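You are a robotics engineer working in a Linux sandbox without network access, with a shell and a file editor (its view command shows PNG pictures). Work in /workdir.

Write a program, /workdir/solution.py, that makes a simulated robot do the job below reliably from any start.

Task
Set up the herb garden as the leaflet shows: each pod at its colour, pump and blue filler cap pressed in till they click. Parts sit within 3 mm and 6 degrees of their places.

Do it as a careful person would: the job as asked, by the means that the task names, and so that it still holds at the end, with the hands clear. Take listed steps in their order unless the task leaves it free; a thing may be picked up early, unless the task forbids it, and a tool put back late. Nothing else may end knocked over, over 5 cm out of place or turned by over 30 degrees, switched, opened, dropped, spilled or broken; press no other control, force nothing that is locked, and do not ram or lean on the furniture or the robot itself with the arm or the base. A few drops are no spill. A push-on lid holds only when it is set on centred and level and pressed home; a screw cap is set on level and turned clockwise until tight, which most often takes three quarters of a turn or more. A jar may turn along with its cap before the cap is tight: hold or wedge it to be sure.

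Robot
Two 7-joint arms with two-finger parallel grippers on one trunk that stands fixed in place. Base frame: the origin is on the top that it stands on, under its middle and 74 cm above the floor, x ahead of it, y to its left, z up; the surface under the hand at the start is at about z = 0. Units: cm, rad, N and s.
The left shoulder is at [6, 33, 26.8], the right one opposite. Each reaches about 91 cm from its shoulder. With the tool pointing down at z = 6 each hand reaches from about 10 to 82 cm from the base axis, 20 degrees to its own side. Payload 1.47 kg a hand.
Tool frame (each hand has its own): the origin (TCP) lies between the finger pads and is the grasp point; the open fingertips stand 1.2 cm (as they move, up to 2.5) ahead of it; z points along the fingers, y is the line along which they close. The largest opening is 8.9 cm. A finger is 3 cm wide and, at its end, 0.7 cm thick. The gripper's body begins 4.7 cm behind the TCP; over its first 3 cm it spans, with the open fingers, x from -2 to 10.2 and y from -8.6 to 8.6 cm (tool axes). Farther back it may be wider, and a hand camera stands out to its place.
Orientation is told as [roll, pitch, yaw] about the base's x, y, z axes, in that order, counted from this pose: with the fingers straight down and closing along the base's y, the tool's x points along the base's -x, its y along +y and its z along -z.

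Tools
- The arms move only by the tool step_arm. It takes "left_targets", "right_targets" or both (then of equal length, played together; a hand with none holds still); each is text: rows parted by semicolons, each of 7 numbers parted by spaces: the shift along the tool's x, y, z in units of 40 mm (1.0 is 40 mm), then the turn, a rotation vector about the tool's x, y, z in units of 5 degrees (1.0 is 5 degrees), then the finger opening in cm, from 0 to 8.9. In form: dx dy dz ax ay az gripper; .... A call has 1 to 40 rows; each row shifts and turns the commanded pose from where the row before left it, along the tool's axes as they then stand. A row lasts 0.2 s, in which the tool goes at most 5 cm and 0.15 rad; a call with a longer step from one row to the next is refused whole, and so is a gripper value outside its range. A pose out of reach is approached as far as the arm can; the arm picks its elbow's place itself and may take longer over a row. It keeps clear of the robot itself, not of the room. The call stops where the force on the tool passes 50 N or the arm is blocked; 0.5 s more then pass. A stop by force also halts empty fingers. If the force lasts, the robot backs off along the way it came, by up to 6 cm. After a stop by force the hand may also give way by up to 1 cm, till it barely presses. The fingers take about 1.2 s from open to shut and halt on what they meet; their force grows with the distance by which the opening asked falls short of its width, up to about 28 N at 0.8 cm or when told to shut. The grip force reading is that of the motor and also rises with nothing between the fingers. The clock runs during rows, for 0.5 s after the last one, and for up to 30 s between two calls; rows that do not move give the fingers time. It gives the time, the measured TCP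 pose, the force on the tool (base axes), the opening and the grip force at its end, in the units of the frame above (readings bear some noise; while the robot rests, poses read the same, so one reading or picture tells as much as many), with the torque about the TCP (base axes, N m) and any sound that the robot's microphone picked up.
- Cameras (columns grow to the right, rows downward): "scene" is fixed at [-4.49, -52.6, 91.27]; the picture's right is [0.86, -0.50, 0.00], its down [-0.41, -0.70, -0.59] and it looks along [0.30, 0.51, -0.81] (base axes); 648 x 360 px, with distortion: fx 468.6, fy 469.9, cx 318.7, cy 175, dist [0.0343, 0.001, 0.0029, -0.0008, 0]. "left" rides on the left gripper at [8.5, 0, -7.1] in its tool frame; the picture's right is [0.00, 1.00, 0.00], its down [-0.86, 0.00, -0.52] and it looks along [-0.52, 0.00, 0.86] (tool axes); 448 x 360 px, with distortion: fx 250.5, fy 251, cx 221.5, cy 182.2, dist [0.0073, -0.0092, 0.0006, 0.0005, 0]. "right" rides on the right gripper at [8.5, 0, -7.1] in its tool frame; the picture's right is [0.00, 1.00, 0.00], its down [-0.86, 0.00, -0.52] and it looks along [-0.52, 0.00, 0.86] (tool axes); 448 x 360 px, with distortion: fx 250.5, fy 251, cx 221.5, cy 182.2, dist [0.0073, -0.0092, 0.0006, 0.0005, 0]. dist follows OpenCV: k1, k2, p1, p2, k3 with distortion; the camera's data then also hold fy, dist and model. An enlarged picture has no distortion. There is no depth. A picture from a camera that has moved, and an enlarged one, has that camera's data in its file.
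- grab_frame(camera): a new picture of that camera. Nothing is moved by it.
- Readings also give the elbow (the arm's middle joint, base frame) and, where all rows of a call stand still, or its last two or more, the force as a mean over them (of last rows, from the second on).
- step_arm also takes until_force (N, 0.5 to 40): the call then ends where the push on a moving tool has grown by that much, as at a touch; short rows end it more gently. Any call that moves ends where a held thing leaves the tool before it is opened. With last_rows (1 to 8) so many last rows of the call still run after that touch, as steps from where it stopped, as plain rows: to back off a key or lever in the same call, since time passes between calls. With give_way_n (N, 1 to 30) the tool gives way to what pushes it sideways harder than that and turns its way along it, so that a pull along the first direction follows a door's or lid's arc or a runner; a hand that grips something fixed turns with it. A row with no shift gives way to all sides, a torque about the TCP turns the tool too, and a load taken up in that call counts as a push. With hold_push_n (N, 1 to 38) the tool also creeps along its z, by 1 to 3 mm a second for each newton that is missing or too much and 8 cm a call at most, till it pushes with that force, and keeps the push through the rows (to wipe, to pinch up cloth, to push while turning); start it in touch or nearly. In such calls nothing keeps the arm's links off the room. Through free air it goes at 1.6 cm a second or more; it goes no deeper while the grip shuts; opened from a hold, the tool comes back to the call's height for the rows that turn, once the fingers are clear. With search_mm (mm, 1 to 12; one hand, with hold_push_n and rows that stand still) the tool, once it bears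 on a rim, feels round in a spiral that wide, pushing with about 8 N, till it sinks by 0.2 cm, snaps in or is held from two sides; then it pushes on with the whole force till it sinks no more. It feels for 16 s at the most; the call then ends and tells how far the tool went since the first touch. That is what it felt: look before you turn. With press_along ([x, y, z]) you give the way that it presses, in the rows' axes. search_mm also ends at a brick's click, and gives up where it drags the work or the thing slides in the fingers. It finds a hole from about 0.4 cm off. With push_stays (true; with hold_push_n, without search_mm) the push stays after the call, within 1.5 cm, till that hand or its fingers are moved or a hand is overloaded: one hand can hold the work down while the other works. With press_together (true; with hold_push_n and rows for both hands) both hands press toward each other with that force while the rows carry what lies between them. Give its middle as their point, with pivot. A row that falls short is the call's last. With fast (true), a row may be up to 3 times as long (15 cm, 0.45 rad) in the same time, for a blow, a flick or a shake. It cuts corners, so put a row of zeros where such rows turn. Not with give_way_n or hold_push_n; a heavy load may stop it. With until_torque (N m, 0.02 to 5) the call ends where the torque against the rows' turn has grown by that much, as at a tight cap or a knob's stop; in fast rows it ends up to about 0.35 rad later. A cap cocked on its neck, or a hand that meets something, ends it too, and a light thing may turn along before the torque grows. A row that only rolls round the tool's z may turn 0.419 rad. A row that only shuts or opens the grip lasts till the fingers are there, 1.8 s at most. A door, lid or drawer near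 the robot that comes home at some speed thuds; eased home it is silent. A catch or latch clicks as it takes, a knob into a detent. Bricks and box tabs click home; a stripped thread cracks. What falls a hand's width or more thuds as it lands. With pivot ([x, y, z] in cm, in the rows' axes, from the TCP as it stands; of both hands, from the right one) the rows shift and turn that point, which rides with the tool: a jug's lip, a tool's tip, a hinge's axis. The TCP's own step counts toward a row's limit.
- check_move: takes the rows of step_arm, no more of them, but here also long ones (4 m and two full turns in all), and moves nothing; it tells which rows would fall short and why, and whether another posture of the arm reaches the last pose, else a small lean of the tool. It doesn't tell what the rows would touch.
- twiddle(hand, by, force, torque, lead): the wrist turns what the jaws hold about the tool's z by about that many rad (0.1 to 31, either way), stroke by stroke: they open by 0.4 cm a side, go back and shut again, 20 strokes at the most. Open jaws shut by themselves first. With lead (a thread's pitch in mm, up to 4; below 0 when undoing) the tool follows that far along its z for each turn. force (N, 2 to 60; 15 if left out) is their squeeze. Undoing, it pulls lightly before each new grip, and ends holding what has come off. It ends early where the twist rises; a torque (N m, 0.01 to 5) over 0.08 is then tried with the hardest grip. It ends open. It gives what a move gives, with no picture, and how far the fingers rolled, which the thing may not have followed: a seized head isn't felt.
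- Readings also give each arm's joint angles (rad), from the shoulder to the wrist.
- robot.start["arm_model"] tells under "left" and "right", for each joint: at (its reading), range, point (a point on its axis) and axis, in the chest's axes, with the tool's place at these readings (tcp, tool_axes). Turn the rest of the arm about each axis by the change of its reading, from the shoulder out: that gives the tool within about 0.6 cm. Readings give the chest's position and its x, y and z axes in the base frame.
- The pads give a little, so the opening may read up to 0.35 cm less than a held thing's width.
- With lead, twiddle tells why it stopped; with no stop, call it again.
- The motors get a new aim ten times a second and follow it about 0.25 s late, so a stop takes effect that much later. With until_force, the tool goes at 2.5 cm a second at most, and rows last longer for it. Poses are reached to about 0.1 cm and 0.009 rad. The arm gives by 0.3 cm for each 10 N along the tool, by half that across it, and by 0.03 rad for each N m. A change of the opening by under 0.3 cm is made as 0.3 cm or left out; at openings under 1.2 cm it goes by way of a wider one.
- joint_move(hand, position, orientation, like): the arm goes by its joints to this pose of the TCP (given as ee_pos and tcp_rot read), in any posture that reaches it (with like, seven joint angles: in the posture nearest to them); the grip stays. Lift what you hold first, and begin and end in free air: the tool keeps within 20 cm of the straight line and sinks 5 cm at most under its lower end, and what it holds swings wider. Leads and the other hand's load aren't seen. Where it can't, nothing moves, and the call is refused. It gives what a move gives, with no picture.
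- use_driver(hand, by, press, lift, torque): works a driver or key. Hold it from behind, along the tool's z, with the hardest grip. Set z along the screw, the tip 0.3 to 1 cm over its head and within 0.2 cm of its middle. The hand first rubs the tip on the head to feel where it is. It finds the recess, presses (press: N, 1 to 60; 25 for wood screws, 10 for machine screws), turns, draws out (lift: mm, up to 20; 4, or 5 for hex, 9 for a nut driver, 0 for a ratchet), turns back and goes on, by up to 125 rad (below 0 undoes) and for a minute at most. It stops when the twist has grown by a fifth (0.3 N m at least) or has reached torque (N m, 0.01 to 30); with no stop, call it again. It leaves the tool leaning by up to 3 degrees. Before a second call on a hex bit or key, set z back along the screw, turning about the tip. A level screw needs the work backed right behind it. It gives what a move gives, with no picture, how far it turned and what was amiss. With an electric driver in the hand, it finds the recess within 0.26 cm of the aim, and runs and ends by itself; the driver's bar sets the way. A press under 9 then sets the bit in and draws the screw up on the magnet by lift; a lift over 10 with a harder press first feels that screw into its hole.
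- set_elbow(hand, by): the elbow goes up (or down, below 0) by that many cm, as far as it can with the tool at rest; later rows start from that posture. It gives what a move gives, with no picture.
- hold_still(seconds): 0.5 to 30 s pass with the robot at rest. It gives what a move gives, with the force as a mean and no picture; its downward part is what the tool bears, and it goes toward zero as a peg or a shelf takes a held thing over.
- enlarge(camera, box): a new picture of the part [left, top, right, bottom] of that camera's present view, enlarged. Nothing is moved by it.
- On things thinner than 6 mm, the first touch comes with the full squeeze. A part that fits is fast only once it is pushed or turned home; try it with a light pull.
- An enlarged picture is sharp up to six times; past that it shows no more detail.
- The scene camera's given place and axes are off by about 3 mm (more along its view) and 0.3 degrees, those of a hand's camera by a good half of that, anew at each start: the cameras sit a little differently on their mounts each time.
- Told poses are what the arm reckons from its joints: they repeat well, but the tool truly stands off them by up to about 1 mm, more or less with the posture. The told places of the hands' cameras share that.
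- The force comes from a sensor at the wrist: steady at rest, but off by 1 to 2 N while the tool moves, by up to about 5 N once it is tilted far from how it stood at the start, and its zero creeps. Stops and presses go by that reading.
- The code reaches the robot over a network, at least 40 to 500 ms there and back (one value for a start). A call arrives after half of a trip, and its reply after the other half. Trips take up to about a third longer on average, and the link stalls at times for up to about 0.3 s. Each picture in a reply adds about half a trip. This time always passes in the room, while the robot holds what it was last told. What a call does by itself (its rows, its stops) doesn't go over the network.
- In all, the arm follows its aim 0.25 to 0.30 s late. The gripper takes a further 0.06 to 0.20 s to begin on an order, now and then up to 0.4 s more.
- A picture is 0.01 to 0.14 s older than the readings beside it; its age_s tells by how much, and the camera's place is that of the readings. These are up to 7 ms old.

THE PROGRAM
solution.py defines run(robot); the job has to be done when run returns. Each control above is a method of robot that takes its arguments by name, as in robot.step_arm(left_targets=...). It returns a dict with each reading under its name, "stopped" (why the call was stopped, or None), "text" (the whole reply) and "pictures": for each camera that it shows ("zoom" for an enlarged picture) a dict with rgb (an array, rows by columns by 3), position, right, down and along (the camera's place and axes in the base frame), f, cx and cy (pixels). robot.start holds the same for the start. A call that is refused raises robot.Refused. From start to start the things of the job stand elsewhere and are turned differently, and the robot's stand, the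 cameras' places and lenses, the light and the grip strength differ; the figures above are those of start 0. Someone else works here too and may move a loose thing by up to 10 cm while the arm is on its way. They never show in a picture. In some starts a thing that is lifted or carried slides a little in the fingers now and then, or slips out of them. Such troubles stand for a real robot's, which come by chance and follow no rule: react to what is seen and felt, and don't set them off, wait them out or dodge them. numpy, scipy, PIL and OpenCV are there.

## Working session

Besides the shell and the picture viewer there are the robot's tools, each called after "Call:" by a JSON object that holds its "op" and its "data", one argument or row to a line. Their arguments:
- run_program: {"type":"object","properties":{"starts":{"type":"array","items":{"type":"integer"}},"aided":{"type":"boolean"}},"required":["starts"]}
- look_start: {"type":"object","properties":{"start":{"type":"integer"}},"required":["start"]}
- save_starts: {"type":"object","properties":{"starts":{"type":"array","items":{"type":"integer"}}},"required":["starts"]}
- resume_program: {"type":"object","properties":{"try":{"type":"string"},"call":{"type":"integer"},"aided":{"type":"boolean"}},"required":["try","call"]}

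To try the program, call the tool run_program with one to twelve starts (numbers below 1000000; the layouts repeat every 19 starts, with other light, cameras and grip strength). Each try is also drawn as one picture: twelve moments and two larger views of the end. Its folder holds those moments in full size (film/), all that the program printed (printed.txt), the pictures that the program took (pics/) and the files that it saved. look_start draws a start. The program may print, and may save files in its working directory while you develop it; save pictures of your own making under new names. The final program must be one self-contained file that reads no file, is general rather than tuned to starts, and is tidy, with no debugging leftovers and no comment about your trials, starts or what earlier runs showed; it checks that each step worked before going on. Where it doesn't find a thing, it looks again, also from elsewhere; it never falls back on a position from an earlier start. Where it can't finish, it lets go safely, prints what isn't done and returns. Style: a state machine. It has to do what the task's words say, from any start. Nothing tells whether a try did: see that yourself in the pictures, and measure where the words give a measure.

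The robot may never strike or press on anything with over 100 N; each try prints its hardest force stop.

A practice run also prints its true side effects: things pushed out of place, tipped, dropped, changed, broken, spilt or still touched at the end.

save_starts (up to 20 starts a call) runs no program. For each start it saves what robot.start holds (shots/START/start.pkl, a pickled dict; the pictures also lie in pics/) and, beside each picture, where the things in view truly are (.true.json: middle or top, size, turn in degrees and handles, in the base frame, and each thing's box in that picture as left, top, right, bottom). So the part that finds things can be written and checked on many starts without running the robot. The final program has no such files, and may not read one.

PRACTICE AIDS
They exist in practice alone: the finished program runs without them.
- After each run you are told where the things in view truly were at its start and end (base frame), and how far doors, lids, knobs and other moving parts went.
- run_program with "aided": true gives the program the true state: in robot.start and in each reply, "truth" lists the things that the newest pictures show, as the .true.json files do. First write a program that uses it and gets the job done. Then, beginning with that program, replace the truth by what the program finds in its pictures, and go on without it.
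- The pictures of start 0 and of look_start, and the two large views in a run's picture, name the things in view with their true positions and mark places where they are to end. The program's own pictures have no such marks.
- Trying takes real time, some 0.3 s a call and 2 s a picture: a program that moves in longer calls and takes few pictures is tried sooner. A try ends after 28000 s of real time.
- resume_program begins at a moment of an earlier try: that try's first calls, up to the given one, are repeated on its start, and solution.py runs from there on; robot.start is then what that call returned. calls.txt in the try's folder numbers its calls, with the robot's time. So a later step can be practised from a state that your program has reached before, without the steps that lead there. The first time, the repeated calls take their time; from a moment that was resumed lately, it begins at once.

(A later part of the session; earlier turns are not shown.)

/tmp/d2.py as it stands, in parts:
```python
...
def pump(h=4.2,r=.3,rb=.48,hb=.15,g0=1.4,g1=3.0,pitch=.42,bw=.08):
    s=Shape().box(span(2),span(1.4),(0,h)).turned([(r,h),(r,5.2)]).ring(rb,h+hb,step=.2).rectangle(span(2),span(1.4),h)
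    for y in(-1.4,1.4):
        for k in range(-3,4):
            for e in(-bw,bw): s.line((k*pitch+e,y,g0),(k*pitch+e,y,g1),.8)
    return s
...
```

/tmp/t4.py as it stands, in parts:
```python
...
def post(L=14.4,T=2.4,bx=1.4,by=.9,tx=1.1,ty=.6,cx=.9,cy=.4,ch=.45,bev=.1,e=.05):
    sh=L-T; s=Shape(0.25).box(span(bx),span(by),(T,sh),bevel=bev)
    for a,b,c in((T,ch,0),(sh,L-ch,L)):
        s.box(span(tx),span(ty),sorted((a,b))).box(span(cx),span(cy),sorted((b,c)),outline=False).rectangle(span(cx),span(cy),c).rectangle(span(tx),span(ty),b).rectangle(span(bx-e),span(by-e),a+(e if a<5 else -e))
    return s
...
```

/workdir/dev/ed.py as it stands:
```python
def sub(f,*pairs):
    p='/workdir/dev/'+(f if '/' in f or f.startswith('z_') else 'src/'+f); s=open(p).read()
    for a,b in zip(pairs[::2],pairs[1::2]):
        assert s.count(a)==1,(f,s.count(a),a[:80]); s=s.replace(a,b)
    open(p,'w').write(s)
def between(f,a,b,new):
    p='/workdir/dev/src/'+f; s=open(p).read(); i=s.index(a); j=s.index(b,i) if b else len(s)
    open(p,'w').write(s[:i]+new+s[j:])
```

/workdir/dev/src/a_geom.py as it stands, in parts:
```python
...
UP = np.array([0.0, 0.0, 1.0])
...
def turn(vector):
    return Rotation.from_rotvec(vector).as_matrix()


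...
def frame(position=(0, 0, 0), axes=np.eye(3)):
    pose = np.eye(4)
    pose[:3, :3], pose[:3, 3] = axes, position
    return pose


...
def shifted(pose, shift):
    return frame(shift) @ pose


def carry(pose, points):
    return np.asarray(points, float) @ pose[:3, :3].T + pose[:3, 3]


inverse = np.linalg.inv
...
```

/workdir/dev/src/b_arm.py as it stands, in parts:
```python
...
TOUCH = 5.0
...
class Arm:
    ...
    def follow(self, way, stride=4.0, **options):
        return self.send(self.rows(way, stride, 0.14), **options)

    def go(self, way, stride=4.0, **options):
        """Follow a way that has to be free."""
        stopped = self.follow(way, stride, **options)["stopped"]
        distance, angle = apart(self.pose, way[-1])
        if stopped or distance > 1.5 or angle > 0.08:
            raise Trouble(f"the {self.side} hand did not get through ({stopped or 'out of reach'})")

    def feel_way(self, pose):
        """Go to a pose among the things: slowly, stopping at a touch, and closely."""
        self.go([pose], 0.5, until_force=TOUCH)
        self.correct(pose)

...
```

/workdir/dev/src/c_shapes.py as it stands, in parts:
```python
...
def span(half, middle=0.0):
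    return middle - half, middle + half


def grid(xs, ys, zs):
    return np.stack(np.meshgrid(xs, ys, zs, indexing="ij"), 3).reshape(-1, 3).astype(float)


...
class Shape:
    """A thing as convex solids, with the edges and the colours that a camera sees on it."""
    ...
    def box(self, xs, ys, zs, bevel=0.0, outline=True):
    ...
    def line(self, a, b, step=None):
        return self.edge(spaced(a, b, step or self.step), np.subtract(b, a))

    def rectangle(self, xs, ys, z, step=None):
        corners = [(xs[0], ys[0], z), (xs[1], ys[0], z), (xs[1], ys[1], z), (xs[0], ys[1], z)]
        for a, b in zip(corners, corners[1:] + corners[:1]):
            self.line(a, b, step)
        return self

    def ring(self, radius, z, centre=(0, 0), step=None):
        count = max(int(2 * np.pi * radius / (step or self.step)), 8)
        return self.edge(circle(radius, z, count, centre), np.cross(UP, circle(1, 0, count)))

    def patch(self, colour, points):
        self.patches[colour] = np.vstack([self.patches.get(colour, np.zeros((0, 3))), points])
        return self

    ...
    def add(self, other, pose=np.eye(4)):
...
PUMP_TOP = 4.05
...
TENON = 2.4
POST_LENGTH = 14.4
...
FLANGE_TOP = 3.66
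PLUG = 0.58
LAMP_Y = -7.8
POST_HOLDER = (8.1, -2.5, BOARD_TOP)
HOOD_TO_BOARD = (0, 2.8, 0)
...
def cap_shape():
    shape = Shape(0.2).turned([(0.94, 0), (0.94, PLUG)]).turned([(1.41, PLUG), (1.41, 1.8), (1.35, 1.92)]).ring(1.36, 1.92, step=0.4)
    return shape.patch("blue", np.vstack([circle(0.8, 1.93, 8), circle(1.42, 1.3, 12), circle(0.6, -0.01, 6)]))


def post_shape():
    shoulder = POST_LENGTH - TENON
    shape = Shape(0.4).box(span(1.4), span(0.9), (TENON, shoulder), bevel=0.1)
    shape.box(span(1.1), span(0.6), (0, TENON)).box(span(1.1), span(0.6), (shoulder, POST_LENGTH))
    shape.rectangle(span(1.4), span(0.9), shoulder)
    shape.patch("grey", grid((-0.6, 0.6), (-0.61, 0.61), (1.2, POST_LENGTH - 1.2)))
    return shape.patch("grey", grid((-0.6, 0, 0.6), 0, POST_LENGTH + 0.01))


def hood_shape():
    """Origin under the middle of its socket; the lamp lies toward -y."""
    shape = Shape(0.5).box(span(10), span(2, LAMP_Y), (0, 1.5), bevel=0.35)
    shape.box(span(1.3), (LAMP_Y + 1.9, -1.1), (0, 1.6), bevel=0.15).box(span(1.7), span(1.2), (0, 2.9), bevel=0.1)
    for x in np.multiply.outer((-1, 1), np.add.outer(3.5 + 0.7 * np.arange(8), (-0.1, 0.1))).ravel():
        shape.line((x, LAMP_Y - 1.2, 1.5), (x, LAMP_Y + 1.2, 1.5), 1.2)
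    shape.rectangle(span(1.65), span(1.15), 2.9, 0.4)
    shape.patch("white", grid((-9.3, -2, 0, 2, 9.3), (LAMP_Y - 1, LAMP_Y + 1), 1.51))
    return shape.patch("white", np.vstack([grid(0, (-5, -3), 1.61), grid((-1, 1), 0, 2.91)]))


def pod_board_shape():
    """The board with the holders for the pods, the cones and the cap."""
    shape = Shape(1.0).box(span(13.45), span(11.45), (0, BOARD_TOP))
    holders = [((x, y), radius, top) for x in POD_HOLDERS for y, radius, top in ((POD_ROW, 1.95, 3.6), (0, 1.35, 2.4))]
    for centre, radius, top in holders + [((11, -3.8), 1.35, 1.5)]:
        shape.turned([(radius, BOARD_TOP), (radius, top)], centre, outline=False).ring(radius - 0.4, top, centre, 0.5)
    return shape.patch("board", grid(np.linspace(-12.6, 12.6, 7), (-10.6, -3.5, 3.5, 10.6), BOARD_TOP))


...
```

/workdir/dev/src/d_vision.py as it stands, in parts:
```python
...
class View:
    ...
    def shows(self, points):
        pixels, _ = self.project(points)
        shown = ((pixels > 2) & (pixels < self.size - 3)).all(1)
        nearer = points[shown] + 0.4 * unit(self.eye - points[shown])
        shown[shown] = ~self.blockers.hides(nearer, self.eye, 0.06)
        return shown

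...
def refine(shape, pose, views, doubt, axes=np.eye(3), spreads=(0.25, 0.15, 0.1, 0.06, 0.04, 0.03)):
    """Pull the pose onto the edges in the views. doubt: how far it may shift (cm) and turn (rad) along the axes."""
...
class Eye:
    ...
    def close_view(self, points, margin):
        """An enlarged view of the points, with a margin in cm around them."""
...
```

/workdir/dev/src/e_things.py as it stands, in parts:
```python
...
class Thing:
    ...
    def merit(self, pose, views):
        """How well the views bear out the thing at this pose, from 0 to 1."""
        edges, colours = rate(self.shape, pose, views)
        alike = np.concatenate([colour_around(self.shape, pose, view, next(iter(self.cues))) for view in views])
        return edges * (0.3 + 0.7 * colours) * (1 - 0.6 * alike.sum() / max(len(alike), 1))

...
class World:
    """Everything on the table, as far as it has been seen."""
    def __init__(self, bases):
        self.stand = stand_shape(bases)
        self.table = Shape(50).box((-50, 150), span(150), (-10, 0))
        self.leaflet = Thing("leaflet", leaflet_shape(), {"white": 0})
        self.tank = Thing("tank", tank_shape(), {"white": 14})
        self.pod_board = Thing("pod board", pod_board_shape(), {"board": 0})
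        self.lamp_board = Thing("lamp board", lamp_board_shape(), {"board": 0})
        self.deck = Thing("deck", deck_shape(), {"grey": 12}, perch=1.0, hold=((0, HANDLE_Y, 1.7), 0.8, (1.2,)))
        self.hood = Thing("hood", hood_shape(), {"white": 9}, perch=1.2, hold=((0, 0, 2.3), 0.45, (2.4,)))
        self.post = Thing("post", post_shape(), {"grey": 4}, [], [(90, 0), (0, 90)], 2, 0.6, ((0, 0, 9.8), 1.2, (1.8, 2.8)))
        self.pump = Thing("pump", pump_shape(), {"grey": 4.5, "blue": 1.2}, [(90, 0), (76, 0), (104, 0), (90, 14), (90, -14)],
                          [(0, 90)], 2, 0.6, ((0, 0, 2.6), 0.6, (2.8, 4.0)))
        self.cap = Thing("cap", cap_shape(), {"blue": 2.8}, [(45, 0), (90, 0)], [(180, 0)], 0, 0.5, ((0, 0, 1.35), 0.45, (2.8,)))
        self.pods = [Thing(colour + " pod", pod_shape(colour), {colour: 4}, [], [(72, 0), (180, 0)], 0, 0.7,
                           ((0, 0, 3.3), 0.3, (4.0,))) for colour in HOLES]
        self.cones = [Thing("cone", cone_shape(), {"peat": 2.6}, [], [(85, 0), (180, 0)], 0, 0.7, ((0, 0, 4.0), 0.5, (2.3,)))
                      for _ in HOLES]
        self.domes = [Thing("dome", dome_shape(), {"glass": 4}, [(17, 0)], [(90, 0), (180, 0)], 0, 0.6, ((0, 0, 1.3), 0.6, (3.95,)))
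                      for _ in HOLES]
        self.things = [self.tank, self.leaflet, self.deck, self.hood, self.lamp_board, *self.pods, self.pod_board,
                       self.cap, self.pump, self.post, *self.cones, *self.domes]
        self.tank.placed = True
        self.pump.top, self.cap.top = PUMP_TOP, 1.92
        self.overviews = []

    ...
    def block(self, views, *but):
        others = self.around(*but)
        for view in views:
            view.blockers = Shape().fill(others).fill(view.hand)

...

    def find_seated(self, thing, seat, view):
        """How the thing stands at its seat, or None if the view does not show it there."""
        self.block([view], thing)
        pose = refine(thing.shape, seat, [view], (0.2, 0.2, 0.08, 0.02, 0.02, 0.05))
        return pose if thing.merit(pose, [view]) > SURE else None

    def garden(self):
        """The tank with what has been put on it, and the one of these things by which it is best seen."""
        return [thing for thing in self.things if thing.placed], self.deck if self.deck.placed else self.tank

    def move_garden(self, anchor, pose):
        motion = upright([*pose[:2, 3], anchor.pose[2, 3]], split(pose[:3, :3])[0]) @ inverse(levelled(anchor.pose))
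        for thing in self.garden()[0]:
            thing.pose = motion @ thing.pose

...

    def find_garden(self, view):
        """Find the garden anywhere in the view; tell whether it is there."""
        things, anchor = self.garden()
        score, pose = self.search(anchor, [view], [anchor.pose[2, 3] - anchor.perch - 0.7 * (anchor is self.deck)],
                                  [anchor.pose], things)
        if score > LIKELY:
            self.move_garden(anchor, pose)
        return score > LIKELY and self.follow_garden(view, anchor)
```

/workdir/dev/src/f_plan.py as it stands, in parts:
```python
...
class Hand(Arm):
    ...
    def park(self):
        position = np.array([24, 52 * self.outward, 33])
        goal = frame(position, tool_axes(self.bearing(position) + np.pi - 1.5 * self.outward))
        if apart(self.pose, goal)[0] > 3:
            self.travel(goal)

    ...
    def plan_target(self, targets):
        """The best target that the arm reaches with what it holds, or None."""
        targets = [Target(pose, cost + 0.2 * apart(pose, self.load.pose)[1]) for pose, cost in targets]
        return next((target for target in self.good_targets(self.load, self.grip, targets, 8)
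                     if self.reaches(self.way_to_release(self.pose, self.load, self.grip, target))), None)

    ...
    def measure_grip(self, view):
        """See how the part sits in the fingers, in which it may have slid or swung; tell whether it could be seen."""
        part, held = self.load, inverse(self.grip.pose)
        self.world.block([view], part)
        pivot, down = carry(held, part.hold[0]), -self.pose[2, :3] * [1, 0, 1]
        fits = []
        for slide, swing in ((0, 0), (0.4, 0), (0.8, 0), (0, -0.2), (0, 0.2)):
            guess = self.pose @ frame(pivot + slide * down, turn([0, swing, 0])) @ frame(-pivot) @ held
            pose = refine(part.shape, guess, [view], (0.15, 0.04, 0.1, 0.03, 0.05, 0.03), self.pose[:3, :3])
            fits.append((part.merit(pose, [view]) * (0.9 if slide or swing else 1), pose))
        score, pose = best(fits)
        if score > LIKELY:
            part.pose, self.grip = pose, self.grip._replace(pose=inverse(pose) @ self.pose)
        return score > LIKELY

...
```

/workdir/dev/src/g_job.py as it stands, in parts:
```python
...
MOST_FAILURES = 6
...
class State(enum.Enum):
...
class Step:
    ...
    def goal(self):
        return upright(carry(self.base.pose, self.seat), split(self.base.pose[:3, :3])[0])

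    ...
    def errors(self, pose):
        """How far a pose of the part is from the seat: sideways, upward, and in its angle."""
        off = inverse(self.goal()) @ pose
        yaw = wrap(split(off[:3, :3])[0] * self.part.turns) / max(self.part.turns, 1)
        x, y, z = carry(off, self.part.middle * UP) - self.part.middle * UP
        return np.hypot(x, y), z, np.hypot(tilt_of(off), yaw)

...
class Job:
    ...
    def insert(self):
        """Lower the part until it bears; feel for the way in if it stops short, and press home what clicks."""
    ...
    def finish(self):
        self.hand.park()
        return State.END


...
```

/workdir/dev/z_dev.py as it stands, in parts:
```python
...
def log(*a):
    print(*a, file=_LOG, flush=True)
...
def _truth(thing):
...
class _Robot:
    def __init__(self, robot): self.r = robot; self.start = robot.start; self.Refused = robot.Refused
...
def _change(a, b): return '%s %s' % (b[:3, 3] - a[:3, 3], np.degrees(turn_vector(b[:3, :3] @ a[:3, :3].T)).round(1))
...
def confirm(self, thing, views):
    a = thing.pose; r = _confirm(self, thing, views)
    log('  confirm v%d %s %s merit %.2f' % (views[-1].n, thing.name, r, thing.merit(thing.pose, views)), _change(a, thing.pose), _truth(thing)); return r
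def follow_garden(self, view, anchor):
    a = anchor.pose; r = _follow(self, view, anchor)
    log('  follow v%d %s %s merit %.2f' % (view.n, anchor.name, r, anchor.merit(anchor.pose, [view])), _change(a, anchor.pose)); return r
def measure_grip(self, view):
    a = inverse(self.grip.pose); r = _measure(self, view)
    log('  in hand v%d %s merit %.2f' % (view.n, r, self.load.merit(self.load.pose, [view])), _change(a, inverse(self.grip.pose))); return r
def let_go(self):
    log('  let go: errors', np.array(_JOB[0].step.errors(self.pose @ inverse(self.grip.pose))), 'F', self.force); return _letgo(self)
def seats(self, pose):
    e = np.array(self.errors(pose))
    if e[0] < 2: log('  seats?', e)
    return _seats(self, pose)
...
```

```bash
cd /workdir/dev; cat src/g_job.py; cat z_dev.py; cat ed.py lv.py build.sh dev.sh
```

```text
# ---------------------------------------------------------------- the job

MOST_FAILURES = 6
FIRST_LOOKS = (("right", 28, -24, -0.5), ("left", 33, 34, 0.5), ("left", 36, 4, 0.0))
MORE_LOOKS = (("right", 36, -6, -1.2), ("left", 38, 44, 1.4), ("right", 32, -38, -1.4), ("right", 22, -18, 2.5),
              ("left", 24, 22, -2.5), ("left", 50, 28, 2.0), ("right", 50, -28, -2.0))


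class GardenMoved(Trouble):
    """The tank is not where it was last seen."""


class State(enum.Enum):
    SURVEY, CHOOSE, INSPECT, APPROACH, PICK, AIM, INSERT, PRESS, CHECK, SET_ASIDE, RECOVER, FINISH, END = range(13)


class Step:
    """A line of the leaflet: one of the parts goes to its seat on the base."""

    def __init__(self, parts, base, seat, depth, drops=(0.0,), tight=False, clicks=False, aside=(0, 0, 0)):
        """depth: how far the part goes in. drops: from how high it may be let go. tight: it may have to be felt in.
        aside: where it is held, off its seat, for the camera to see the base."""
        self.parts, self.base, self.seat, self.depth, self.drops = parts, base, seat, depth, drops
        self.tight, self.clicks, self.aside = tight, clicks, aside
        self.name, self.part, self.failures = f"{parts[0].name} on the {base.name}", parts[0], 0
        self.pressed = self.done = False

    def goal(self):
        return upright(carry(self.base.pose, self.seat), split(self.base.pose[:3, :3])[0])

    def targets(self):
        count = self.part.turns or 24
        return [Target(self.goal() @ upright(UP * drop, k * 2 * np.pi / count), 2 * drop)
                for k in range(count) for drop in self.drops]

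    def errors(self, pose):
        """How far a pose of the part is from the seat: sideways, upward, and in its angle."""
        off = inverse(self.goal()) @ pose
        yaw = wrap(split(off[:3, :3])[0] * self.part.turns) / max(self.part.turns, 1)
        x, y, z = carry(off, self.part.middle * UP) - self.part.middle * UP
        return np.hypot(x, y), z, np.hypot(tilt_of(off), yaw)

    def seats(self, pose):
        sideways, height, angle = self.errors(pose)
        return sideways < 0.3 and abs(height) < 0.4 and angle < 0.1


def leaflet_steps(world):
    tank, deck = world.tank, world.deck
    return [Step([world.pump], tank, SEAT, 0.5, tight=True, clicks=True),
            Step([deck], tank, (0, 0, TANK_TOP), 0.7, tight=True, aside=(0, -9, 0)),
            *(Step([pod], deck, (*hole, DECK_TOP - BASKET), BASKET, (0, 0.3, 0.6)) for pod, hole in zip(world.pods, HOLES.values())),
            *(Step(world.cones, pod, (0, 0, 0.4), 3.9, (0.7, 1.0, 1.3)) for pod in world.pods),
            *(Step(world.domes, pod, (0, 0, FLANGE_TOP), 1.35, (0, 0.3)) for pod in world.pods),
            Step([world.cap], deck, (*FILLER, DECK_TOP - PLUG), PLUG, tight=True, clicks=True),
            Step([world.post], tank, (0, SOCKET_Y, TANK_TOP - TENON), TENON, tight=True),
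            Step([world.hood], world.post, (0, 0, POST_LENGTH - TENON), TENON, tight=True)]


class Job:
    """The state machine. Each state is a method that checks its own work and names the next state."""

    def __init__(self, robot):
        self.robot = robot
        self.world = World([np.array(robot.start["arm_model"][side]["point"][0]) for side in ("left", "right")])
        self.hands = {side: Hand(robot, side, self.world) for side in ("left", "right")}
        self.hand = self.hands["right"]
        self.steps = leaflet_steps(self.world)
        self.step = self.steps[0]
        self.views, self.to_seat = [], False
        self.trouble = self.grip = self.target = self.picked_at = None

    def run(self):
        state = State.SURVEY
        while state is not State.END:
            try:
                state = getattr(self, state.name.lower())()
            except (Trouble, self.robot.Refused) as trouble:
                print(f"{self.step.name}: {trouble}")
                self.trouble = trouble
                self.step.failures += 1
                state = State.RECOVER if self.step.failures < 2 * MOST_FAILURES else State.END
        undone = [step.name for step in self.steps if not step.done]
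        print("Not done: " + "; ".join(undone) if undone else "The herb garden is set up.")

    def use(self, side):
        """Work with the hand on this side; the other one gets out of the way."""
        if self.hands[side] is not self.hand:
            self.hand.park()
            self.hand = self.hands[side]
        return self.hand

    def look_out(self, side, x, y, yaw):
        hand = self.use(side)
        hand.look_at(np.array([x, y, 0.0]), 48, yaw)
        return hand.eye.wide_view()

    def survey(self):
        """Find what is missing: first near where it was, then all over the table, then from further places."""
        world, part, views = self.world, self.step.part, []
        wanted = [world.tank, part] if world.overviews else world.things
        rounds = [FIRST_LOOKS, *([look] for look in MORE_LOOKS)]
        if part.lost_at is not None:
            rounds.insert(0, [(self.hand.side, *part.lost_at[:2], None)])
        for looks in rounds:
            views += [self.look_out(*look) for look in looks]
            world.take_stock(views[-len(looks):])
            if all(thing.pose is not None for thing in wanted):
                return State.CHOOSE
        world.find_missing(views, LIKELY)
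        if world.tank.pose is None or part.pose is None:
            part.failures += 1
            raise Trouble("it is nowhere to be seen")
        return State.CHOOSE

    def choose(self):
        """Take up the first line of the leaflet that is not done."""
        step = next((step for step in self.steps if not step.done), None)
        if step is None or step.failures >= MOST_FAILURES:
            return State.FINISH
        if step is not self.step:
            for hand in self.hands.values():
                hand.failed_at.clear()
        self.step = step
        step.part = min((part for part in step.parts if not part.placed), key=lambda part: part.failures)
        if step.part.pose is None or self.world.tank.pose is None:
            return State.SURVEY
        self.use("left" if step.part.centre()[1] > 0 else "right")
        return State.INSPECT

    def inspect(self):
        """Look closely at the part from above."""
        hand, world, step, part = self.hand, self.world, self.step, self.step.part
        hand.look_at(part.centre(), 18 + 1.4 * part.radius, but=part)
        self.views = [hand.eye.close_view(part.box(), 2.5)]
        if step.errors(part.pose)[0] < 1.5 and self.sits(self.views[0]):
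            return State.CHOOSE if step.done else State.PRESS
        score, pose = world.search(part, self.views, world.floors(part), [part.pose])
        if score < SURE:
            hand.failed_at.append(hand.pose)
            part.not_at.append(part.centre())
            part.lose()
            raise Trouble("it is not where it was")
        world.block(self.views, part)
        part.settle(pose, self.views)
        return State.APPROACH

    def plan(self):
        """Choose the hand and the grip: straight for the seat if that can be done, else by way of a free place."""
        step, part = self.step, self.step.part
        sides = [side for side, hand in self.hands.items() if np.linalg.norm(part.centre() - hand.base) < 75]
        sides.sort(key=lambda side: side != self.hand.side)
        for attitude, side in itertools.product(("seated", "upright", "lying"), sides):
            self.to_seat = attitude == "seated"
            targets = step.targets() if self.to_seat else self.world.free_rests(part, attitude)
            most_pitch = np.pi if attitude == "lying" else 0.35 if self.to_seat and step.clicks else 1.2
            grips = self.hands[side].good_grips(part, targets, most_pitch)
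            first = next(grips, None)
            self.grip = first and self.use(side).reachable_grip(part, itertools.chain([first], grips))
            if self.grip:
                return
        part.failures += 1
        raise Trouble("neither hand can get at it")

    def approach(self):
        """Hover over the part and make sure of its place from this second side."""
        world, part = self.world, self.step.part
        self.plan()
        hand, planned = self.hand, part.pose
        hand.make_room(planned @ self.grip.pose, self.grip.width)
        hand.travel(drawn_back(planned @ self.grip.pose))
        self.views.append(hand.eye.close_view(part.box(), 1.5))
        if not world.confirm(part, self.views[-1:]) or apart(planned, part.pose)[0] > 1.2:
            hand.failed_at.append(planned @ self.grip.pose)
            raise Trouble("it is no longer where it was")
        world.block(self.views, part)
        part.settle(part.pose, self.views)
        if not part.turns:
            part.pose = part.turned(part.pose, turn_between(planned[:3, 2], part.pose[:3, 2]) @ planned[:3, :3] @ part.pose[:3, :3].T)
        if hand.make_room(part.pose @ self.grip.pose, self.grip.width):
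            return State.PICK
        if len(self.views) > 3:
            raise Trouble("there is no room for the fingers")
        return State.APPROACH

    def pick(self):
        hand, part = self.hand, self.step.part
        pose, self.picked_at = part.pose @ self.grip.pose, part.pose
        hand.failed_at.append(pose)
        hand.go([drawn_back(pose)])
        hand.feel_way(pose)
        hand.take(part, self.grip)
        hand.failed_at.pop()
        hand.go([shifted(hand.pose, 3 * UP)], 1.0)
        return State.AIM if self.to_seat else State.SET_ASIDE

    def aim(self):
        """Hold the part over its seat and see both at once."""
        hand, world, step, part = self.hand, self.world, self.step, self.step.part
        target = hand.plan_target(step.targets())
        if target is None:
            return State.SET_ASIDE
        held = lifted(target.pose @ frame(step.aside), part.shape.skin, max(CRUISE, step.goal()[2, 3] + step.depth + 4))
        hand.travel(held @ hand.grip.pose @ frame([-1.5, 0, 0]))
        anchor = world.garden()[1]
        if not world.follow_garden(hand.eye.close_view(anchor.box(), 1.0), anchor):
            raise GardenMoved("the garden is not where it was")
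        mouth = carry(step.goal(), grid((-2.5, 2.5), (-2.5, 2.5), step.depth))
        view = hand.eye.close_view(np.vstack([part.box(), mouth]), 0.5)
        hand.measure_grip(view)
        if step.base is world.post:
            world.confirm(world.post, [view])
        elif step.tight:
            world.follow_garden(view, step.base)
        self.target = hand.plan_target(step.targets())
        return State.INSERT if self.target else State.SET_ASIDE

    def insert(self):
        """Lower the part until it bears; feel for the way in if it stops short, and press home what clicks."""
        hand, step, part = self.hand, self.step, self.step.part
        release = self.target.pose @ hand.grip.pose
        drop = step.errors(self.target.pose)[1]
        hand.go(hand.swing(hand.pose, frame([*release[:2, 3], hand.pose[2, 3]], release[:3, :3])))
        hand.feel_way(shifted(release, UP * (step.depth - drop + 0.7)))
        hand.follow([shifted(release, -0.4 * UP * (drop < 0.1))], 0.3, until_force=TOUCH)
        slack = drop + max(0.3 * step.depth, 0.25)
        if step.errors(part.pose)[1] > slack:
            step.pressed = hand.push(10, search_mm=4)
        if step.errors(part.pose)[1] > slack and not step.pressed:
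            raise Trouble("it does not go in")
        if step.clicks and not step.pressed:
            step.pressed = hand.push(28)
        part.pose = shifted(part.pose, -drop * UP)
        hand.let_go()
        return State.CHECK

    def sits(self, view):
        step = self.step
        pose = self.world.find_seated(step.part, step.goal(), view)
        if pose is None or not step.seats(pose):
            return False
        step.part.pose = pose if step.part is self.world.post else step.goal()
        step.part.placed = step.done = step.pressed or not step.clicks
        return True

    def check(self):
        """See that the part sits at its place."""
        step, part = self.step, self.step.part
        if not self.sits(self.hand.eye.close_view(part.box(), 1.5)):
            part.upset = True
            raise Trouble("it does not sit right")
        return State.CHOOSE if step.done else State.PRESS

    def press(self):
        """Press the part home with the fingertips."""
        hand, step, part = self.hand, self.step, self.step.part
        obstacles, top = self.world.obstacles(part), carry(step.goal(), UP * part.top)
        poses = [frame(top, tool_axes(yaw)) @ frame([0, 0, -finger_tip(1.3)]) for yaw in np.arange(24) * np.pi / 12]
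        poses = cheapest_first(poses, hand.strain, lambda pose: crowding(obstacles, carry(pose, hand_skin(1.3))), 8)
        pose = next((pose for pose in poses if hand.reaches([*hand.way_to(pose), pose])), None)
        if pose is None:
            raise Trouble("the fingers cannot get at it to press it")
        hand.set_opening(1.3)
        hand.travel(drawn_back(pose))
        hand.feel_way(drawn_back(pose, 1.0))
        hand.follow([drawn_back(pose, -0.5)], 0.3, until_force=TOUCH)
        step.pressed = hand.push(38) or step.failures >= 2
        hand.go([drawn_back(pose)], 1.0)
        if not step.pressed:
            raise Trouble("it has not clicked")
        return State.CHECK

    def set_aside(self):
        """Stand the part on a free place, or else put it back, so that it can be gripped anew."""
        hand, world, part = self.hand, self.world, self.step.part
        target = (hand.plan_target(world.free_rests(part, "upright")) or hand.plan_target(world.free_rests(part, "lying"))
                  or Target(self.picked_at, 0))
        hand.travel(shifted(target.pose @ hand.grip.pose, 5 * UP))
        hand.measure_grip(hand.eye.close_view(part.box(), 1.0))
        release = target.pose @ hand.grip.pose
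        hand.follow([shifted(release, 4 * UP), shifted(release, -0.4 * UP)], 0.4, until_force=TOUCH)
        if hand.pose[2, 3] > release[2, 3] + 1.5:
            raise Trouble("something is in the way where it was to be set down")
        hand.let_go()
        self.step.failures += 1
        return State.CHOOSE

    def recover(self):
        """Get the hand clear after a trouble, and take up the work from what is known."""
        hand, step = self.hand, self.step
        if isinstance(self.trouble, Slipped):
            hand.load.lose()
            hand.load = None
        if not hand.load and hand.opening < hand.gap - 0.2:
            hand.set_opening(hand.gap + 0.6)
        if lifted(hand.pose, hand.skin(hand.load, hand.grip), CRUISE)[2, 3] > hand.pose[2, 3] + 1 or step.base is self.world.post:
            hand.follow([shifted(hand.pose, 4 * UP) if hand.load else drawn_back(hand.pose)], 1.0)
        if isinstance(self.trouble, GardenMoved):
            hand.look_at(self.world.tank.centre(), 42, but=self.world.tank)
            self.world.find_garden(hand.eye.wide_view())
        if hand.load:
            return State.AIM if self.to_seat and step.failures % 3 and step.failures < MOST_FAILURES else State.SET_ASIDE
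        return State.CHOOSE

    def finish(self):
        self.hand.park()
        return State.END


def run(robot):
    Job(robot).run()


# ---------------------------------------------------------------- DEV ONLY
import pickle, time, traceback
np.set_printoptions(precision=2, suppress=True, linewidth=200)
_LOG = open('log.txt', 'w'); _N = [0, 0]; _T0 = time.time(); _JOB = []
def log(*a):
    print(*a, file=_LOG, flush=True)
def desc(T):
    if T is None: return 'None'
    return '%s y%.1f t%.1f' % (T[:3, 3].round(2), np.degrees(split(T[:3, :3])[0]), np.degrees(tilt_of(T)))
def _truth(thing):
    tr = _N[2] if len(_N) > 2 else None
    if not tr or thing.pose is None: return ''
    key = thing.name.split()[0]
    c = [t for t in tr if key in t['name'] and (key != 'pod')]
    if not c: return ''
    off = {'tank': [0, 1.2, 3.6], 'hood': [0, -4.3, 1.45]}.get(key)
    mid = carry(thing.pose, off) if off else thing.centre()
    t = min(c, key=lambda t: np.linalg.norm(mid - t['centre']))
    return ' TRUE d%s yaw %s tilt %s' % ((mid - t['centre']).round(2), t['yaw'], t['tilt'])
class _Robot:
    def __init__(self, robot): self.r = robot; self.start = robot.start; self.Refused = robot.Refused
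    def __getattr__(self, name):
        f = getattr(self.r, name)
        def call(**kw):
            _N[0] += 1
            try: r = f(**kw)
            except self.Refused as e:
                log('   #%d %s REFUSED %s' % (_N[0], name, str(e)[:200])); raise
            if r.get('truth') and name == 'enlarge': _N[2:] = [r['truth']]
            if name == 'check_move' and 'fall short' in r['text']: log('   #%d check: %s' % (_N[0], r['text'][:130].replace('\n', ' ')))
            if name == 'step_arm':
                side = 'left' if 'left_targets' in kw else 'right'; o = {k: v for k, v in kw.items() if 'targets' not in k and k != 'press_along'}
                extra = {k: v for k, v in r.items() if not k.startswith(('left_', 'right_', 'left joints', 'right joints', 'chest')) and k not in ('text', 'pictures', 'truth', 'clock', 'stopped')}
                if r['stopped'] or 'hold_push_n' in o or extra:
                    log('   #%d t%.0f %s %s F%s gap %s %s | %s %s' % (_N[0], r['clock'], o, np.array(r[side + '_ee_pos']), np.array(r[side + '_force']), r[side + '_finger_gap'], 'STOP' if r['stopped'] else '', str(r['stopped'] or '').split('): ')[-1][:60], str({k: v for k, v in extra.items() if not k.startswith('stopped')})[:200] if extra else ''))
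            return r
        return call
def _wrap(cls, name, after):
    f = getattr(cls, name)
    def g(self, *a, **k):
        r = f(self, *a, **k); after(self, r, *a, **k); return r
    setattr(cls, name, g)
def _state(name):
    f = getattr(Job, name)
    def g(self):
        n0, t0 = _N[0], time.process_time()
        if name != 'choose': log('%s [%s] %s call %d  real %.0f' % (name.upper(), self.step.name, self.hand.side, n0, time.time() - _T0))
        try: r = f(self)
        except Trouble as e:
            log('  !! TROUBLE', type(e).__name__, e); raise
        except Exception:
            log(traceback.format_exc()); raise
        if time.process_time() - t0 > 6: log('  cpu %.0f' % (time.process_time() - t0))
        p = self.step.part
        if name == 'survey':
            for t in self.world.things: log('    ', t.name, desc(t.pose))
        if name in ('inspect', 'approach'): log('  part', desc(p.pose), _truth(p))
        if name == 'approach':
            T = p.pose @ self.grip.pose
            log('  grip to_seat', self.to_seat, 'pitch %.0f lean %.0f twist %.2f open %.1f' % (np.degrees(np.arccos(-np.clip(self.grip.pose[2, 2], -1, 1))), np.degrees(np.arccos(-np.clip(T[2, 2], -1, 1))), self.hand.twist(T), self.hand.opening), carry(inverse(self.grip.pose), p.hold[0]))
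        if name == 'pick': log('  gap', self.hand.gap)
        if name == 'aim': log('  tank', desc(self.world.tank.pose), _truth(self.world.tank), '| part', _truth(p))
        pickle.dump([(t.pose, t.placed) for t in self.world.things], open('world_%d.pkl' % _N[0], 'wb')) if name in ('check', 'survey') else None
        return r
    setattr(Job, name, g)
for _s in State:
    if _s is not State.END: _state(_s.name.lower())
def _saved(self, view, *a, **k):
    _N[1] += 1; view.n = _N[1]
    cv2.imwrite('v%03d.jpg' % _N[1], view.rgb[..., ::-1], [cv2.IMWRITE_JPEG_QUALITY, 97])
    w = _JOB[0].world
    pickle.dump(dict(camera=view.camera, focal=view.focal, centre=view.centre, tool=self.arm.pose, gap=self.arm.gap, side=self.arm.side, call=_N[0],
                     world=[(t.pose, t.placed) for t in w.things], names=[t.name for t in w.things], part=w.things.index(_JOB[0].step.part)), open('v%03d.pkl' % _N[1], 'wb'))
_wrap(Eye, 'close_view', _saved); _wrap(Eye, 'wide_view', _saved)
_wrap(Eye, 'take_bearings', lambda s, r, v: log('  mount', (s.mount - s.told_mount)[:3, 3], np.degrees(turn_vector(s.mount[:3, :3] @ s.told_mount[:3, :3].T))))
_wrap(World, 'search', lambda s, r, t, views, *a, **k: log('  search v%d %s %.2f' % (views[-1].n, t.name, r[0])))
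def _change(a, b): return '%s %s' % (b[:3, 3] - a[:3, 3], np.degrees(turn_vector(b[:3, :3] @ a[:3, :3].T)).round(1))
_confirm, _follow, _measure, _letgo, _seats = World.confirm, World.follow_garden, Hand.measure_grip, Hand.let_go, Step.seats
def confirm(self, thing, views):
    a = thing.pose; r = _confirm(self, thing, views)
    log('  confirm v%d %s %s merit %.2f' % (views[-1].n, thing.name, r, thing.merit(thing.pose, views)), _change(a, thing.pose), _truth(thing)); return r
def follow_garden(self, view, anchor):
    a = anchor.pose; r = _follow(self, view, anchor)
    log('  follow v%d %s %s merit %.2f' % (view.n, anchor.name, r, anchor.merit(anchor.pose, [view])), _change(a, anchor.pose)); return r
def measure_grip(self, view):
    a = inverse(self.grip.pose); r = _measure(self, view)
    log('  in hand v%d %s merit %.2f' % (view.n, r, self.load.merit(self.load.pose, [view])), _change(a, inverse(self.grip.pose))); return r
def let_go(self):
    log('  let go: errors', np.array(_JOB[0].step.errors(self.pose @ inverse(self.grip.pose))), 'F', self.force); return _letgo(self)
def seats(self, pose):
    e = np.array(self.errors(pose))
    if e[0] < 2: log('  seats?', e)
    return _seats(self, pose)
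_wrap(World, 'find_seated', lambda s, r, t, seat, v: log('  seated v%d merit' % v.n, None if r is None else round(t.merit(r, [v]), 2), _truth(t)))
World.confirm, World.follow_garden, Hand.measure_grip, Hand.let_go, Step.seats = confirm, follow_garden, measure_grip, let_go, seats
def run(robot):
    job = Job(_Robot(robot)); _JOB.append(job); job.run(); log('END real %.0f calls %d' % (time.time() - _T0, _N[0]))
def sub(f,*pairs):
    p='/workdir/dev/'+(f if '/' in f or f.startswith('z_') else 'src/'+f); s=open(p).read()
    for a,b in zip(pairs[::2],pairs[1::2]):
        assert s.count(a)==1,(f,s.count(a),a[:80]); s=s.replace(a,b)
    open(p,'w').write(s)
def between(f,a,b,new):
    p='/workdir/dev/src/'+f; s=open(p).read(); i=s.index(a); j=s.index(b,i) if b else len(s)
    open(p,'w').write(s[:i]+new+s[j:])
# load saved dev views
import sys,pickle,time,glob
exec(''.join(open(f).read() for f in sorted(glob.glob('/workdir/dev/src/*.py'))))
np.set_printoptions(precision=2,suppress=True,linewidth=200)
def desc(T):
    if T is None: return 'None'
    return '%s y%.1f t%.1f' % (T[:3, 3].round(2), np.degrees(split(T[:3, :3])[0]), np.degrees(tilt_of(T)))
def rdir(run): return sorted(glob.glob(f'/workdir/runs/{run}'))[-1]
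def newworld(): return World([np.array([6,33.,0]),np.array([6,-33.,0])])
def lv(run,n):
    d=pickle.load(open(f'{rdir(run)}/v{n:03d}.pkl','rb')); rgb=cv2.imread(f'{rdir(run)}/v{n:03d}.jpg')[...,::-1].copy()
    v=View(rgb,d['camera'],d['focal'],d['centre'],Shape().fill(fingers_shape(round(d['gap'],1)),d['tool'])); v.d=d; v.n=n
    return v
def world_at(v):
    W=newworld(); names=v.d.get('names')
    for k,(p,pl) in enumerate(v.d['world']):
        t=W.things[k] if names is None else [t for t in W.things if t.name==names[k]][names[:k].count(names[k])]
        t.pose,t.placed=p,pl
        if k==v.d['part']: part=t
    return W,part
def overlay(view, items, k=1.5, label='', gamma=0.8):
    im=cv2.resize((255*(view.rgb/255.)**gamma).astype(np.uint8),None,fx=k,fy=k,interpolation=cv2.INTER_CUBIC)
    for shape,pose in items:
        if pose is None: continue
        pts,_,off,w=edge_offsets(shape,pose,view,0.06)
        if not len(pts): continue
        for (u,v),ww in zip((view.project(pts)[0]+0.5)*k-0.5,w):
            cv2.circle(im,(int(round(u*16)),int(round(v*16))),20,(0,255,0) if ww>0.4 else (255,0,0),-1,cv2.LINE_AA,4)
    cv2.putText(im,label,(3,16),0,0.55,(255,255,0),2)
    return im
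def mont(ims,cols=3,out='/tmp/a.png'):
    h=max(i.shape[0] for i in ims); w=max(i.shape[1] for i in ims); M=np.zeros((h*((len(ims)+cols-1)//cols),w*cols,3),np.uint8)
    for k,i in enumerate(ims): M[h*(k//cols):h*(k//cols)+i.shape[0],w*(k%cols):w*(k%cols)+i.shape[1]]=i
    cv2.imwrite(out,M[...,::-1])
def tune(build,params,cases,rounds=3,step=0.08,spread=0.03):
    P=dict(params)
    def score(P):
        sh=build(**P); tot=[]
        for p0,views,doubt,axes in cases:
            F=refine(sh,p0,views,doubt,axes,(0.25,0.15,0.08,0.04))
            w=np.concatenate([edge_offsets(sh,F,v,spread)[3] for v in views]); tot.append(w.mean() if len(w) else 0)
        return np.mean(tot)
    best=score(P); first=best
    for r in range(rounds):
        for k in P:
            for sg in (1,-1):
                moved=False
                while True:
                    Q=dict(P); Q[k]=round(P[k]+sg*step,3); s=score(Q)
                    if s>best+1e-4: P,best,moved=Q,s,True
                    else: break
                if moved: break
        step/=2
    print(build.__name__,len(cases),'%.3f->%.3f'%(first,best),P,flush=True); return P
def crop(v,items,point,half,size=480,label=''):
    u,d=v.project(np.array(point,float)); h=half*v.focal/d; k=size/(2*h); im=overlay(v,items,k,'')
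    im=cv2.copyMakeBorder(im,size,size,size,size,0); c=((u+.5)*k).astype(int)+size; c=np.clip(c,size//2,np.array(im.shape[1::-1])-size//2)
    im=im[c[1]-size//2:c[1]+size//2,c[0]-size//2:c[0]+size//2].copy(); cv2.putText(im,label,(3,16),0,0.55,(255,255,0),2); return im
#!/bin/bash
# build.sh [dev files...]  : src a..d + given files ; with no args all of src
cd /workdir/dev
if [ $# -eq 0 ]; then cat src/*.py > ../solution.py; else cat "$@" > ../solution.py; fi
python -m py_compile ../solution.py && wc -l ../solution.py
#!/bin/bash
cd /workdir/dev; ./build.sh src/*.py z_dev.py "$@"
```

```bash
cd /workdir/dev; cp -r src /tmp/src_bak1; cat > /tmp/e1.py <<'EOF'
import sys; sys.path.insert(0,'/workdir/dev')
from ed import *
between('c_shapes.py','def post_shape():','def pod_board_shape():','''def post_shape():
    shape = Shape(0.25).box(span(1.4), span(0.9), (2.47, POST_LENGTH - 2.47), bevel=0.2)
    for end, inward in ((0, 1), (POST_LENGTH, -1)):
        tip, chamfer, shoulder = end + inward * np.array([0, 0.385, 2.52])
        shape.box(span(1.06), span(0.49), sorted((tip, chamfer)), outline=False).rectangle(span(1.06), span(0.49), tip)
        shape.box(span(1.11), span(0.55), sorted((chamfer, shoulder))).rectangle(span(1.11), span(0.55), chamfer)
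        shape.rectangle(span(1.35), span(0.85), shoulder)
    shape.patch("grey", grid((-0.6, 0.6), (-0.56, 0.56), (1.2, POST_LENGTH - 1.2)))
    return shape.patch("grey", grid((-0.6, 0, 0.6), 0, POST_LENGTH + 0.01))


def hood_shape():
    """Origin under the middle of its socket; the lamp lies toward -y."""
    shape = Shape(0.5).box(span(10), span(2.08, LAMP_Y), (0, 1.5), bevel=0.35)
    shape.box(span(1.3), (LAMP_Y + 1.9, -1.1), (0, 1.48), bevel=0.15).box(span(1.64), span(1.14), (0, 2.9), bevel=0.1)
    for x in np.multiply.outer((-1, 1), np.add.outer(3.5 + 0.7 * np.arange(8), (-0.1, 0.1))).ravel():
        shape.line((x, LAMP_Y - 1.2, 1.5), (x, LAMP_Y + 1.2, 1.5), 1.2)
    shape.rectangle(span(1.59), span(1.09), 2.9, 0.4)
    shape.patch("white", grid((-9.3, -2, 0, 2, 9.3), (LAMP_Y - 1, LAMP_Y + 1), 1.51))
    return shape.patch("white", np.vstack([grid(0, (-5, -3), 1.49), grid((-1, 1), 0, 2.91)]))


''')
sub('c_shapes.py','LAMP_Y = -7.8','LAMP_Y = -7.76','PLUG = 0.58\n','PLUG = 0.58\nCAP_TOP = 1.92\n',
 '(1.41, 1.8), (1.35, 1.92)]).ring(1.36, 1.92, step=0.4)','(1.41, 1.8), (1.35, CAP_TOP)])\n    shape.ring(1.36, CAP_TOP, step=0.4)')
sub('e_things.py','0.45, (2.4,)))','0.45, (2.2,)))','        self.pump.top, self.cap.top = PUMP_TOP, 1.92\n','',
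'''    def find_seated(self, thing, seat, view):
        """How the thing stands at its seat, or None if the view does not show it there."""
        self.block([view], thing)
        pose = refine(thing.shape, seat, [view], (0.2, 0.2, 0.08, 0.02, 0.02, 0.05))
''','''    def find_seated(self, thing, seat, view):
        """How the thing stands at its seat, or None if the view does not show it there."""
        self.block([view], thing)
        pose = refine(thing.shape, seat, [view], (0.2, 0.2, 0.05, 0.02, 0.02, 0.05))
''',
'''    def find_garden(self, view):''','''    def adjust_garden(self, view):
        """Correct the garden's place a little by as much of it as a narrow view shows."""
        anchor = self.garden()[1]
        self.block([view], anchor)
        pose = refine(anchor.shape, anchor.pose, [view], (0.1, 0.1, 0.002, 0.001, 0.001, 0.003), spreads=(0.2, 0.1, 0.06, 0.04, 0.03))
        self.move_garden(anchor, pose)

    def find_garden(self, view):''')
sub('f_plan.py','''        fits = []
        for slide, swing in ((0, 0), (0.4, 0), (0.8, 0), (0, -0.2), (0, 0.2)):
            guess = self.pose @ frame(pivot + slide * down, turn([0, swing, 0])) @ frame(-pivot) @ held
            pose = refine(part.shape, guess, [view], (0.15, 0.04, 0.1, 0.03, 0.05, 0.03), self.pose[:3, :3])
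            fits.append((part.merit(pose, [view]) * (0.9 if slide or swing else 1), pose))
''','''        doubt, fits = (0.15, 0.04, 0.1, 0.03, 0.05 if part.turns else 0.12, 0.03), []
        for slide, swing in ((0, 0), (0.4, 0), (0.8, 0), (0, -0.2), (0, 0.2)):
            guess = self.pose @ frame(pivot + slide * down, turn([0, swing, 0])) @ frame(-pivot) @ held
            pose = refine(part.shape, guess, [view], doubt, self.pose[:3, :3])
            fits.append((part.merit(pose, [view]) * (0.75 if slide or swing else 1), pose))
''')
sub('g_job.py','AIM, INSERT, PRESS, CHECK, SET_ASIDE, RECOVER, FINISH, END = range(13)','AIM, ALIGN, INSERT, PRESS, CHECK, SET_ASIDE, RECOVER, FINISH, END = range(14)',
'''    def __init__(self, parts, base, seat, depth, drops=(0.0,), tight=False, clicks=False, aside=(0, 0, 0)):
        """depth: how far the part goes in. drops: from how high it may be let go. tight: it may have to be felt in.
        aside: where it is held, off its seat, for the camera to see the base."""
        self.parts, self.base, self.seat, self.depth, self.drops = parts, base, seat, depth, drops
        self.tight, self.clicks, self.aside = tight, clicks, aside
''','''    def __init__(self, parts, base, seat, depth, drops=(0.0,), snug=False, clicks=0.0, aside=(0, 0, 0), sag=0.0):
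        """depth: how far the part goes in. drops: from how high it may be let go. snug: it takes a second look from
        close by to get it in. clicks: the height at which it is pressed, if it has to be. aside: where it is held,
        off its seat, for the camera to see the base. sag: by how much (rad) its own weight makes it lean."""
        self.parts, self.base, self.seat, self.depth, self.drops = parts, base, seat, depth, drops
        self.snug, self.clicks, self.aside, self.sag = snug, clicks, aside, sag
''',
'''    def targets(self):''','''    def mouth(self):
        return carry(self.goal(), grid((-2.5, 2.5), (-2.5, 2.5), self.depth))

    def targets(self):''',
'return sideways < 0.3 and abs(height) < 0.4 and angle < 0.1','return sideways < 0.3 + 12 * self.sag and abs(height) < 0.4 and angle < 0.1 + self.sag',
'0.5, tight=True, clicks=True)','0.5, snug=True, clicks=PUMP_TOP)','0.7, tight=True, aside','0.7, aside',
'PLUG, tight=True, clicks=True)','PLUG, snug=True, clicks=CAP_TOP)','TANK_TOP - TENON), TENON, tight=True)','TANK_TOP - TENON), TENON, snug=True, sag=0.02)',
'POST_LENGTH - TENON), TENON, tight=True)]','POST_LENGTH - TENON), TENON, sag=0.04)]',
'''                state = State.RECOVER if self.step.failures < 2 * MOST_FAILURES else State.END
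''','''                if state is State.FINISH:
                    state = State.END
                else:
                    state = State.RECOVER if self.step.failures < 2 * MOST_FAILURES else State.FINISH
''',
'''        mouth = carry(step.goal(), grid((-2.5, 2.5), (-2.5, 2.5), step.depth))
        view = hand.eye.close_view(np.vstack([part.box(), mouth]), 0.5)
        hand.measure_grip(view)
        if step.base is world.post:
            world.confirm(world.post, [view])
        elif step.tight:
            world.follow_garden(view, step.base)
        self.target = hand.plan_target(step.targets())
        return State.INSERT if self.target else State.SET_ASIDE
''','''        view = hand.eye.close_view(np.vstack([part.box(), step.mouth()]), 0.5)
        hand.measure_grip(view)
        if step.base is world.post:
            seen = world.find_seated(world.post, world.post.pose, view)
            world.post.pose = world.post.pose if seen is None else seen
        target = hand.plan_target(step.targets())
        if target is None:
            return State.SET_ASIDE
        self.placing = inverse(step.goal()) @ target.pose
        release = self.release()
        hand.go(hand.swing(hand.pose, frame([*release[:2, 3], hand.pose[2, 3]], release[:3, :3])))
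        return State.ALIGN if step.snug else State.INSERT

    def release(self):
        return self.step.goal() @ self.placing @ self.hand.grip.pose

    def align(self):
        """See the part and its seat once more, from just above it."""
        hand, step = self.hand, self.step
        hand.feel_way(shifted(self.release(), UP * (step.depth + 1.4)))
        view = hand.eye.close_view(np.vstack([step.part.box(), step.mouth()]), 1.0)
        hand.measure_grip(view)
        self.world.adjust_garden(view)
        return State.INSERT
''',
'''        release = self.target.pose @ hand.grip.pose
        drop = step.errors(self.target.pose)[1]
        hand.go(hand.swing(hand.pose, frame([*release[:2, 3], hand.pose[2, 3]], release[:3, :3])))
''','''        release, drop = self.release(), self.placing[2, 3]
''',
'self.trouble = self.grip = self.target = self.picked_at = None','self.trouble = self.grip = self.placing = self.picked_at = None',
'''        step = self.step
        pose = self.world.find_seated(step.part, step.goal(), view)
        if pose is None or not step.seats(pose):
            return False
''','''        step = self.step
        self.world.adjust_garden(view)
        pose = self.world.find_seated(step.part, step.goal(), view)
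        if not step.pressed and (pose is None or not step.seats(pose)):
            return False
''',
'UP * part.top)','UP * step.clicks)',
'''    def finish(self):
        self.hand.park()
''','''    def finish(self):
        """Leave the hand empty and clear of the work."""
        hand = self.hand
        if hand.load:
            hand.follow([shifted(hand.pose, -UP * hand.pose[2, 3])], 0.4, until_force=TOUCH)
            hand.let_go()
        hand.park()
''')
sub('z_dev.py',"if name == 'pick': log('  gap', self.hand.gap)","if name == 'pick': log('  gap', self.hand.gap, 'F before', _F0, 'after', self.hand.force)",
"        n0, t0 = _N[0], time.process_time()\n","        n0, t0 = _N[0], time.process_time(); _F0 = self.hand.force\n",
"if name == 'aim': log(","if name in ('aim', 'align'): log(",
"_confirm, _follow,","""_adjust = World.adjust_garden
def adjust_garden(self, view):
    an = self.garden()[1]; a = an.pose; _adjust(self, view)
    log('  adjust v%d %s merit %.2f' % (view.n, an.name, an.merit(an.pose, [view])), _change(a, an.pose), _truth(self.tank))
World.adjust_garden = adjust_garden
_confirm, _follow,""")
EOF
python /tmp/e1.py && ./dev.sh; ls /workdir/runs | tail; grep -n "POST_LENGTH - TENON\|post on the\|hood on the" /workdir/runs/014_start4/log.txt | head -30
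```

```text
1780 ../solution.py
012_start31
012_start32
012_start33
012_start34
012_start35
012_start36
012_start37
013_start0
014_start0
014_start4
334:INSPECT [post on the tank] left call 383  real 1154
337:APPROACH [post on the tank] left call 386  real 1160
341:PICK [post on the tank] left call 389  real 1166
343:AIM [post on the tank] left call 393  real 1177
348:INSERT [post on the tank] left call 398  real 1187
352:RECOVER [post on the tank] left call 402  real 1267
353:AIM [post on the tank] left call 403  real 1272
358:INSERT [post on the tank] left call 408  real 1280
361:CHECK [post on the tank] left call 415  real 1311
363:INSPECT [hood on the post] left call 416  real 1312
366:APPROACH [hood on the post] left call 419  real 1320
370:PICK [hood on the post] left call 422  real 1330
372:AIM [hood on the post] left call 426  real 1341
377:INSERT [hood on the post] left call 431  real 1353
380:CHECK [hood on the post] left call 438  real 1379
383:RECOVER [hood on the post] left call 439  real 1380
384:INSPECT [hood on the post] left call 440  real 1383
388:APPROACH [hood on the post] left call 443  real 1390
392:PICK [hood on the post] left call 446  real 1398
394:AIM [hood on the post] left call 452  real 1418
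399:INSERT [hood on the post] left call 457  real 1427
403:CHECK [hood on the post] left call 463  real 1549
406:RECOVER [hood on the post] left call 464  real 1550
407:INSPECT [hood on the post] left call 465  real 1554
411:APPROACH [hood on the post] left call 468  real 1562
415:PICK [hood on the post] left call 471  real 1571
417:AIM [hood on the post] left call 476  real 1598
422:INSERT [hood on the post] left call 481  real 1609
426:CHECK [hood on the post] left call 487  real 1658
429:RECOVER [hood on the post] left call 488  real 1660
```

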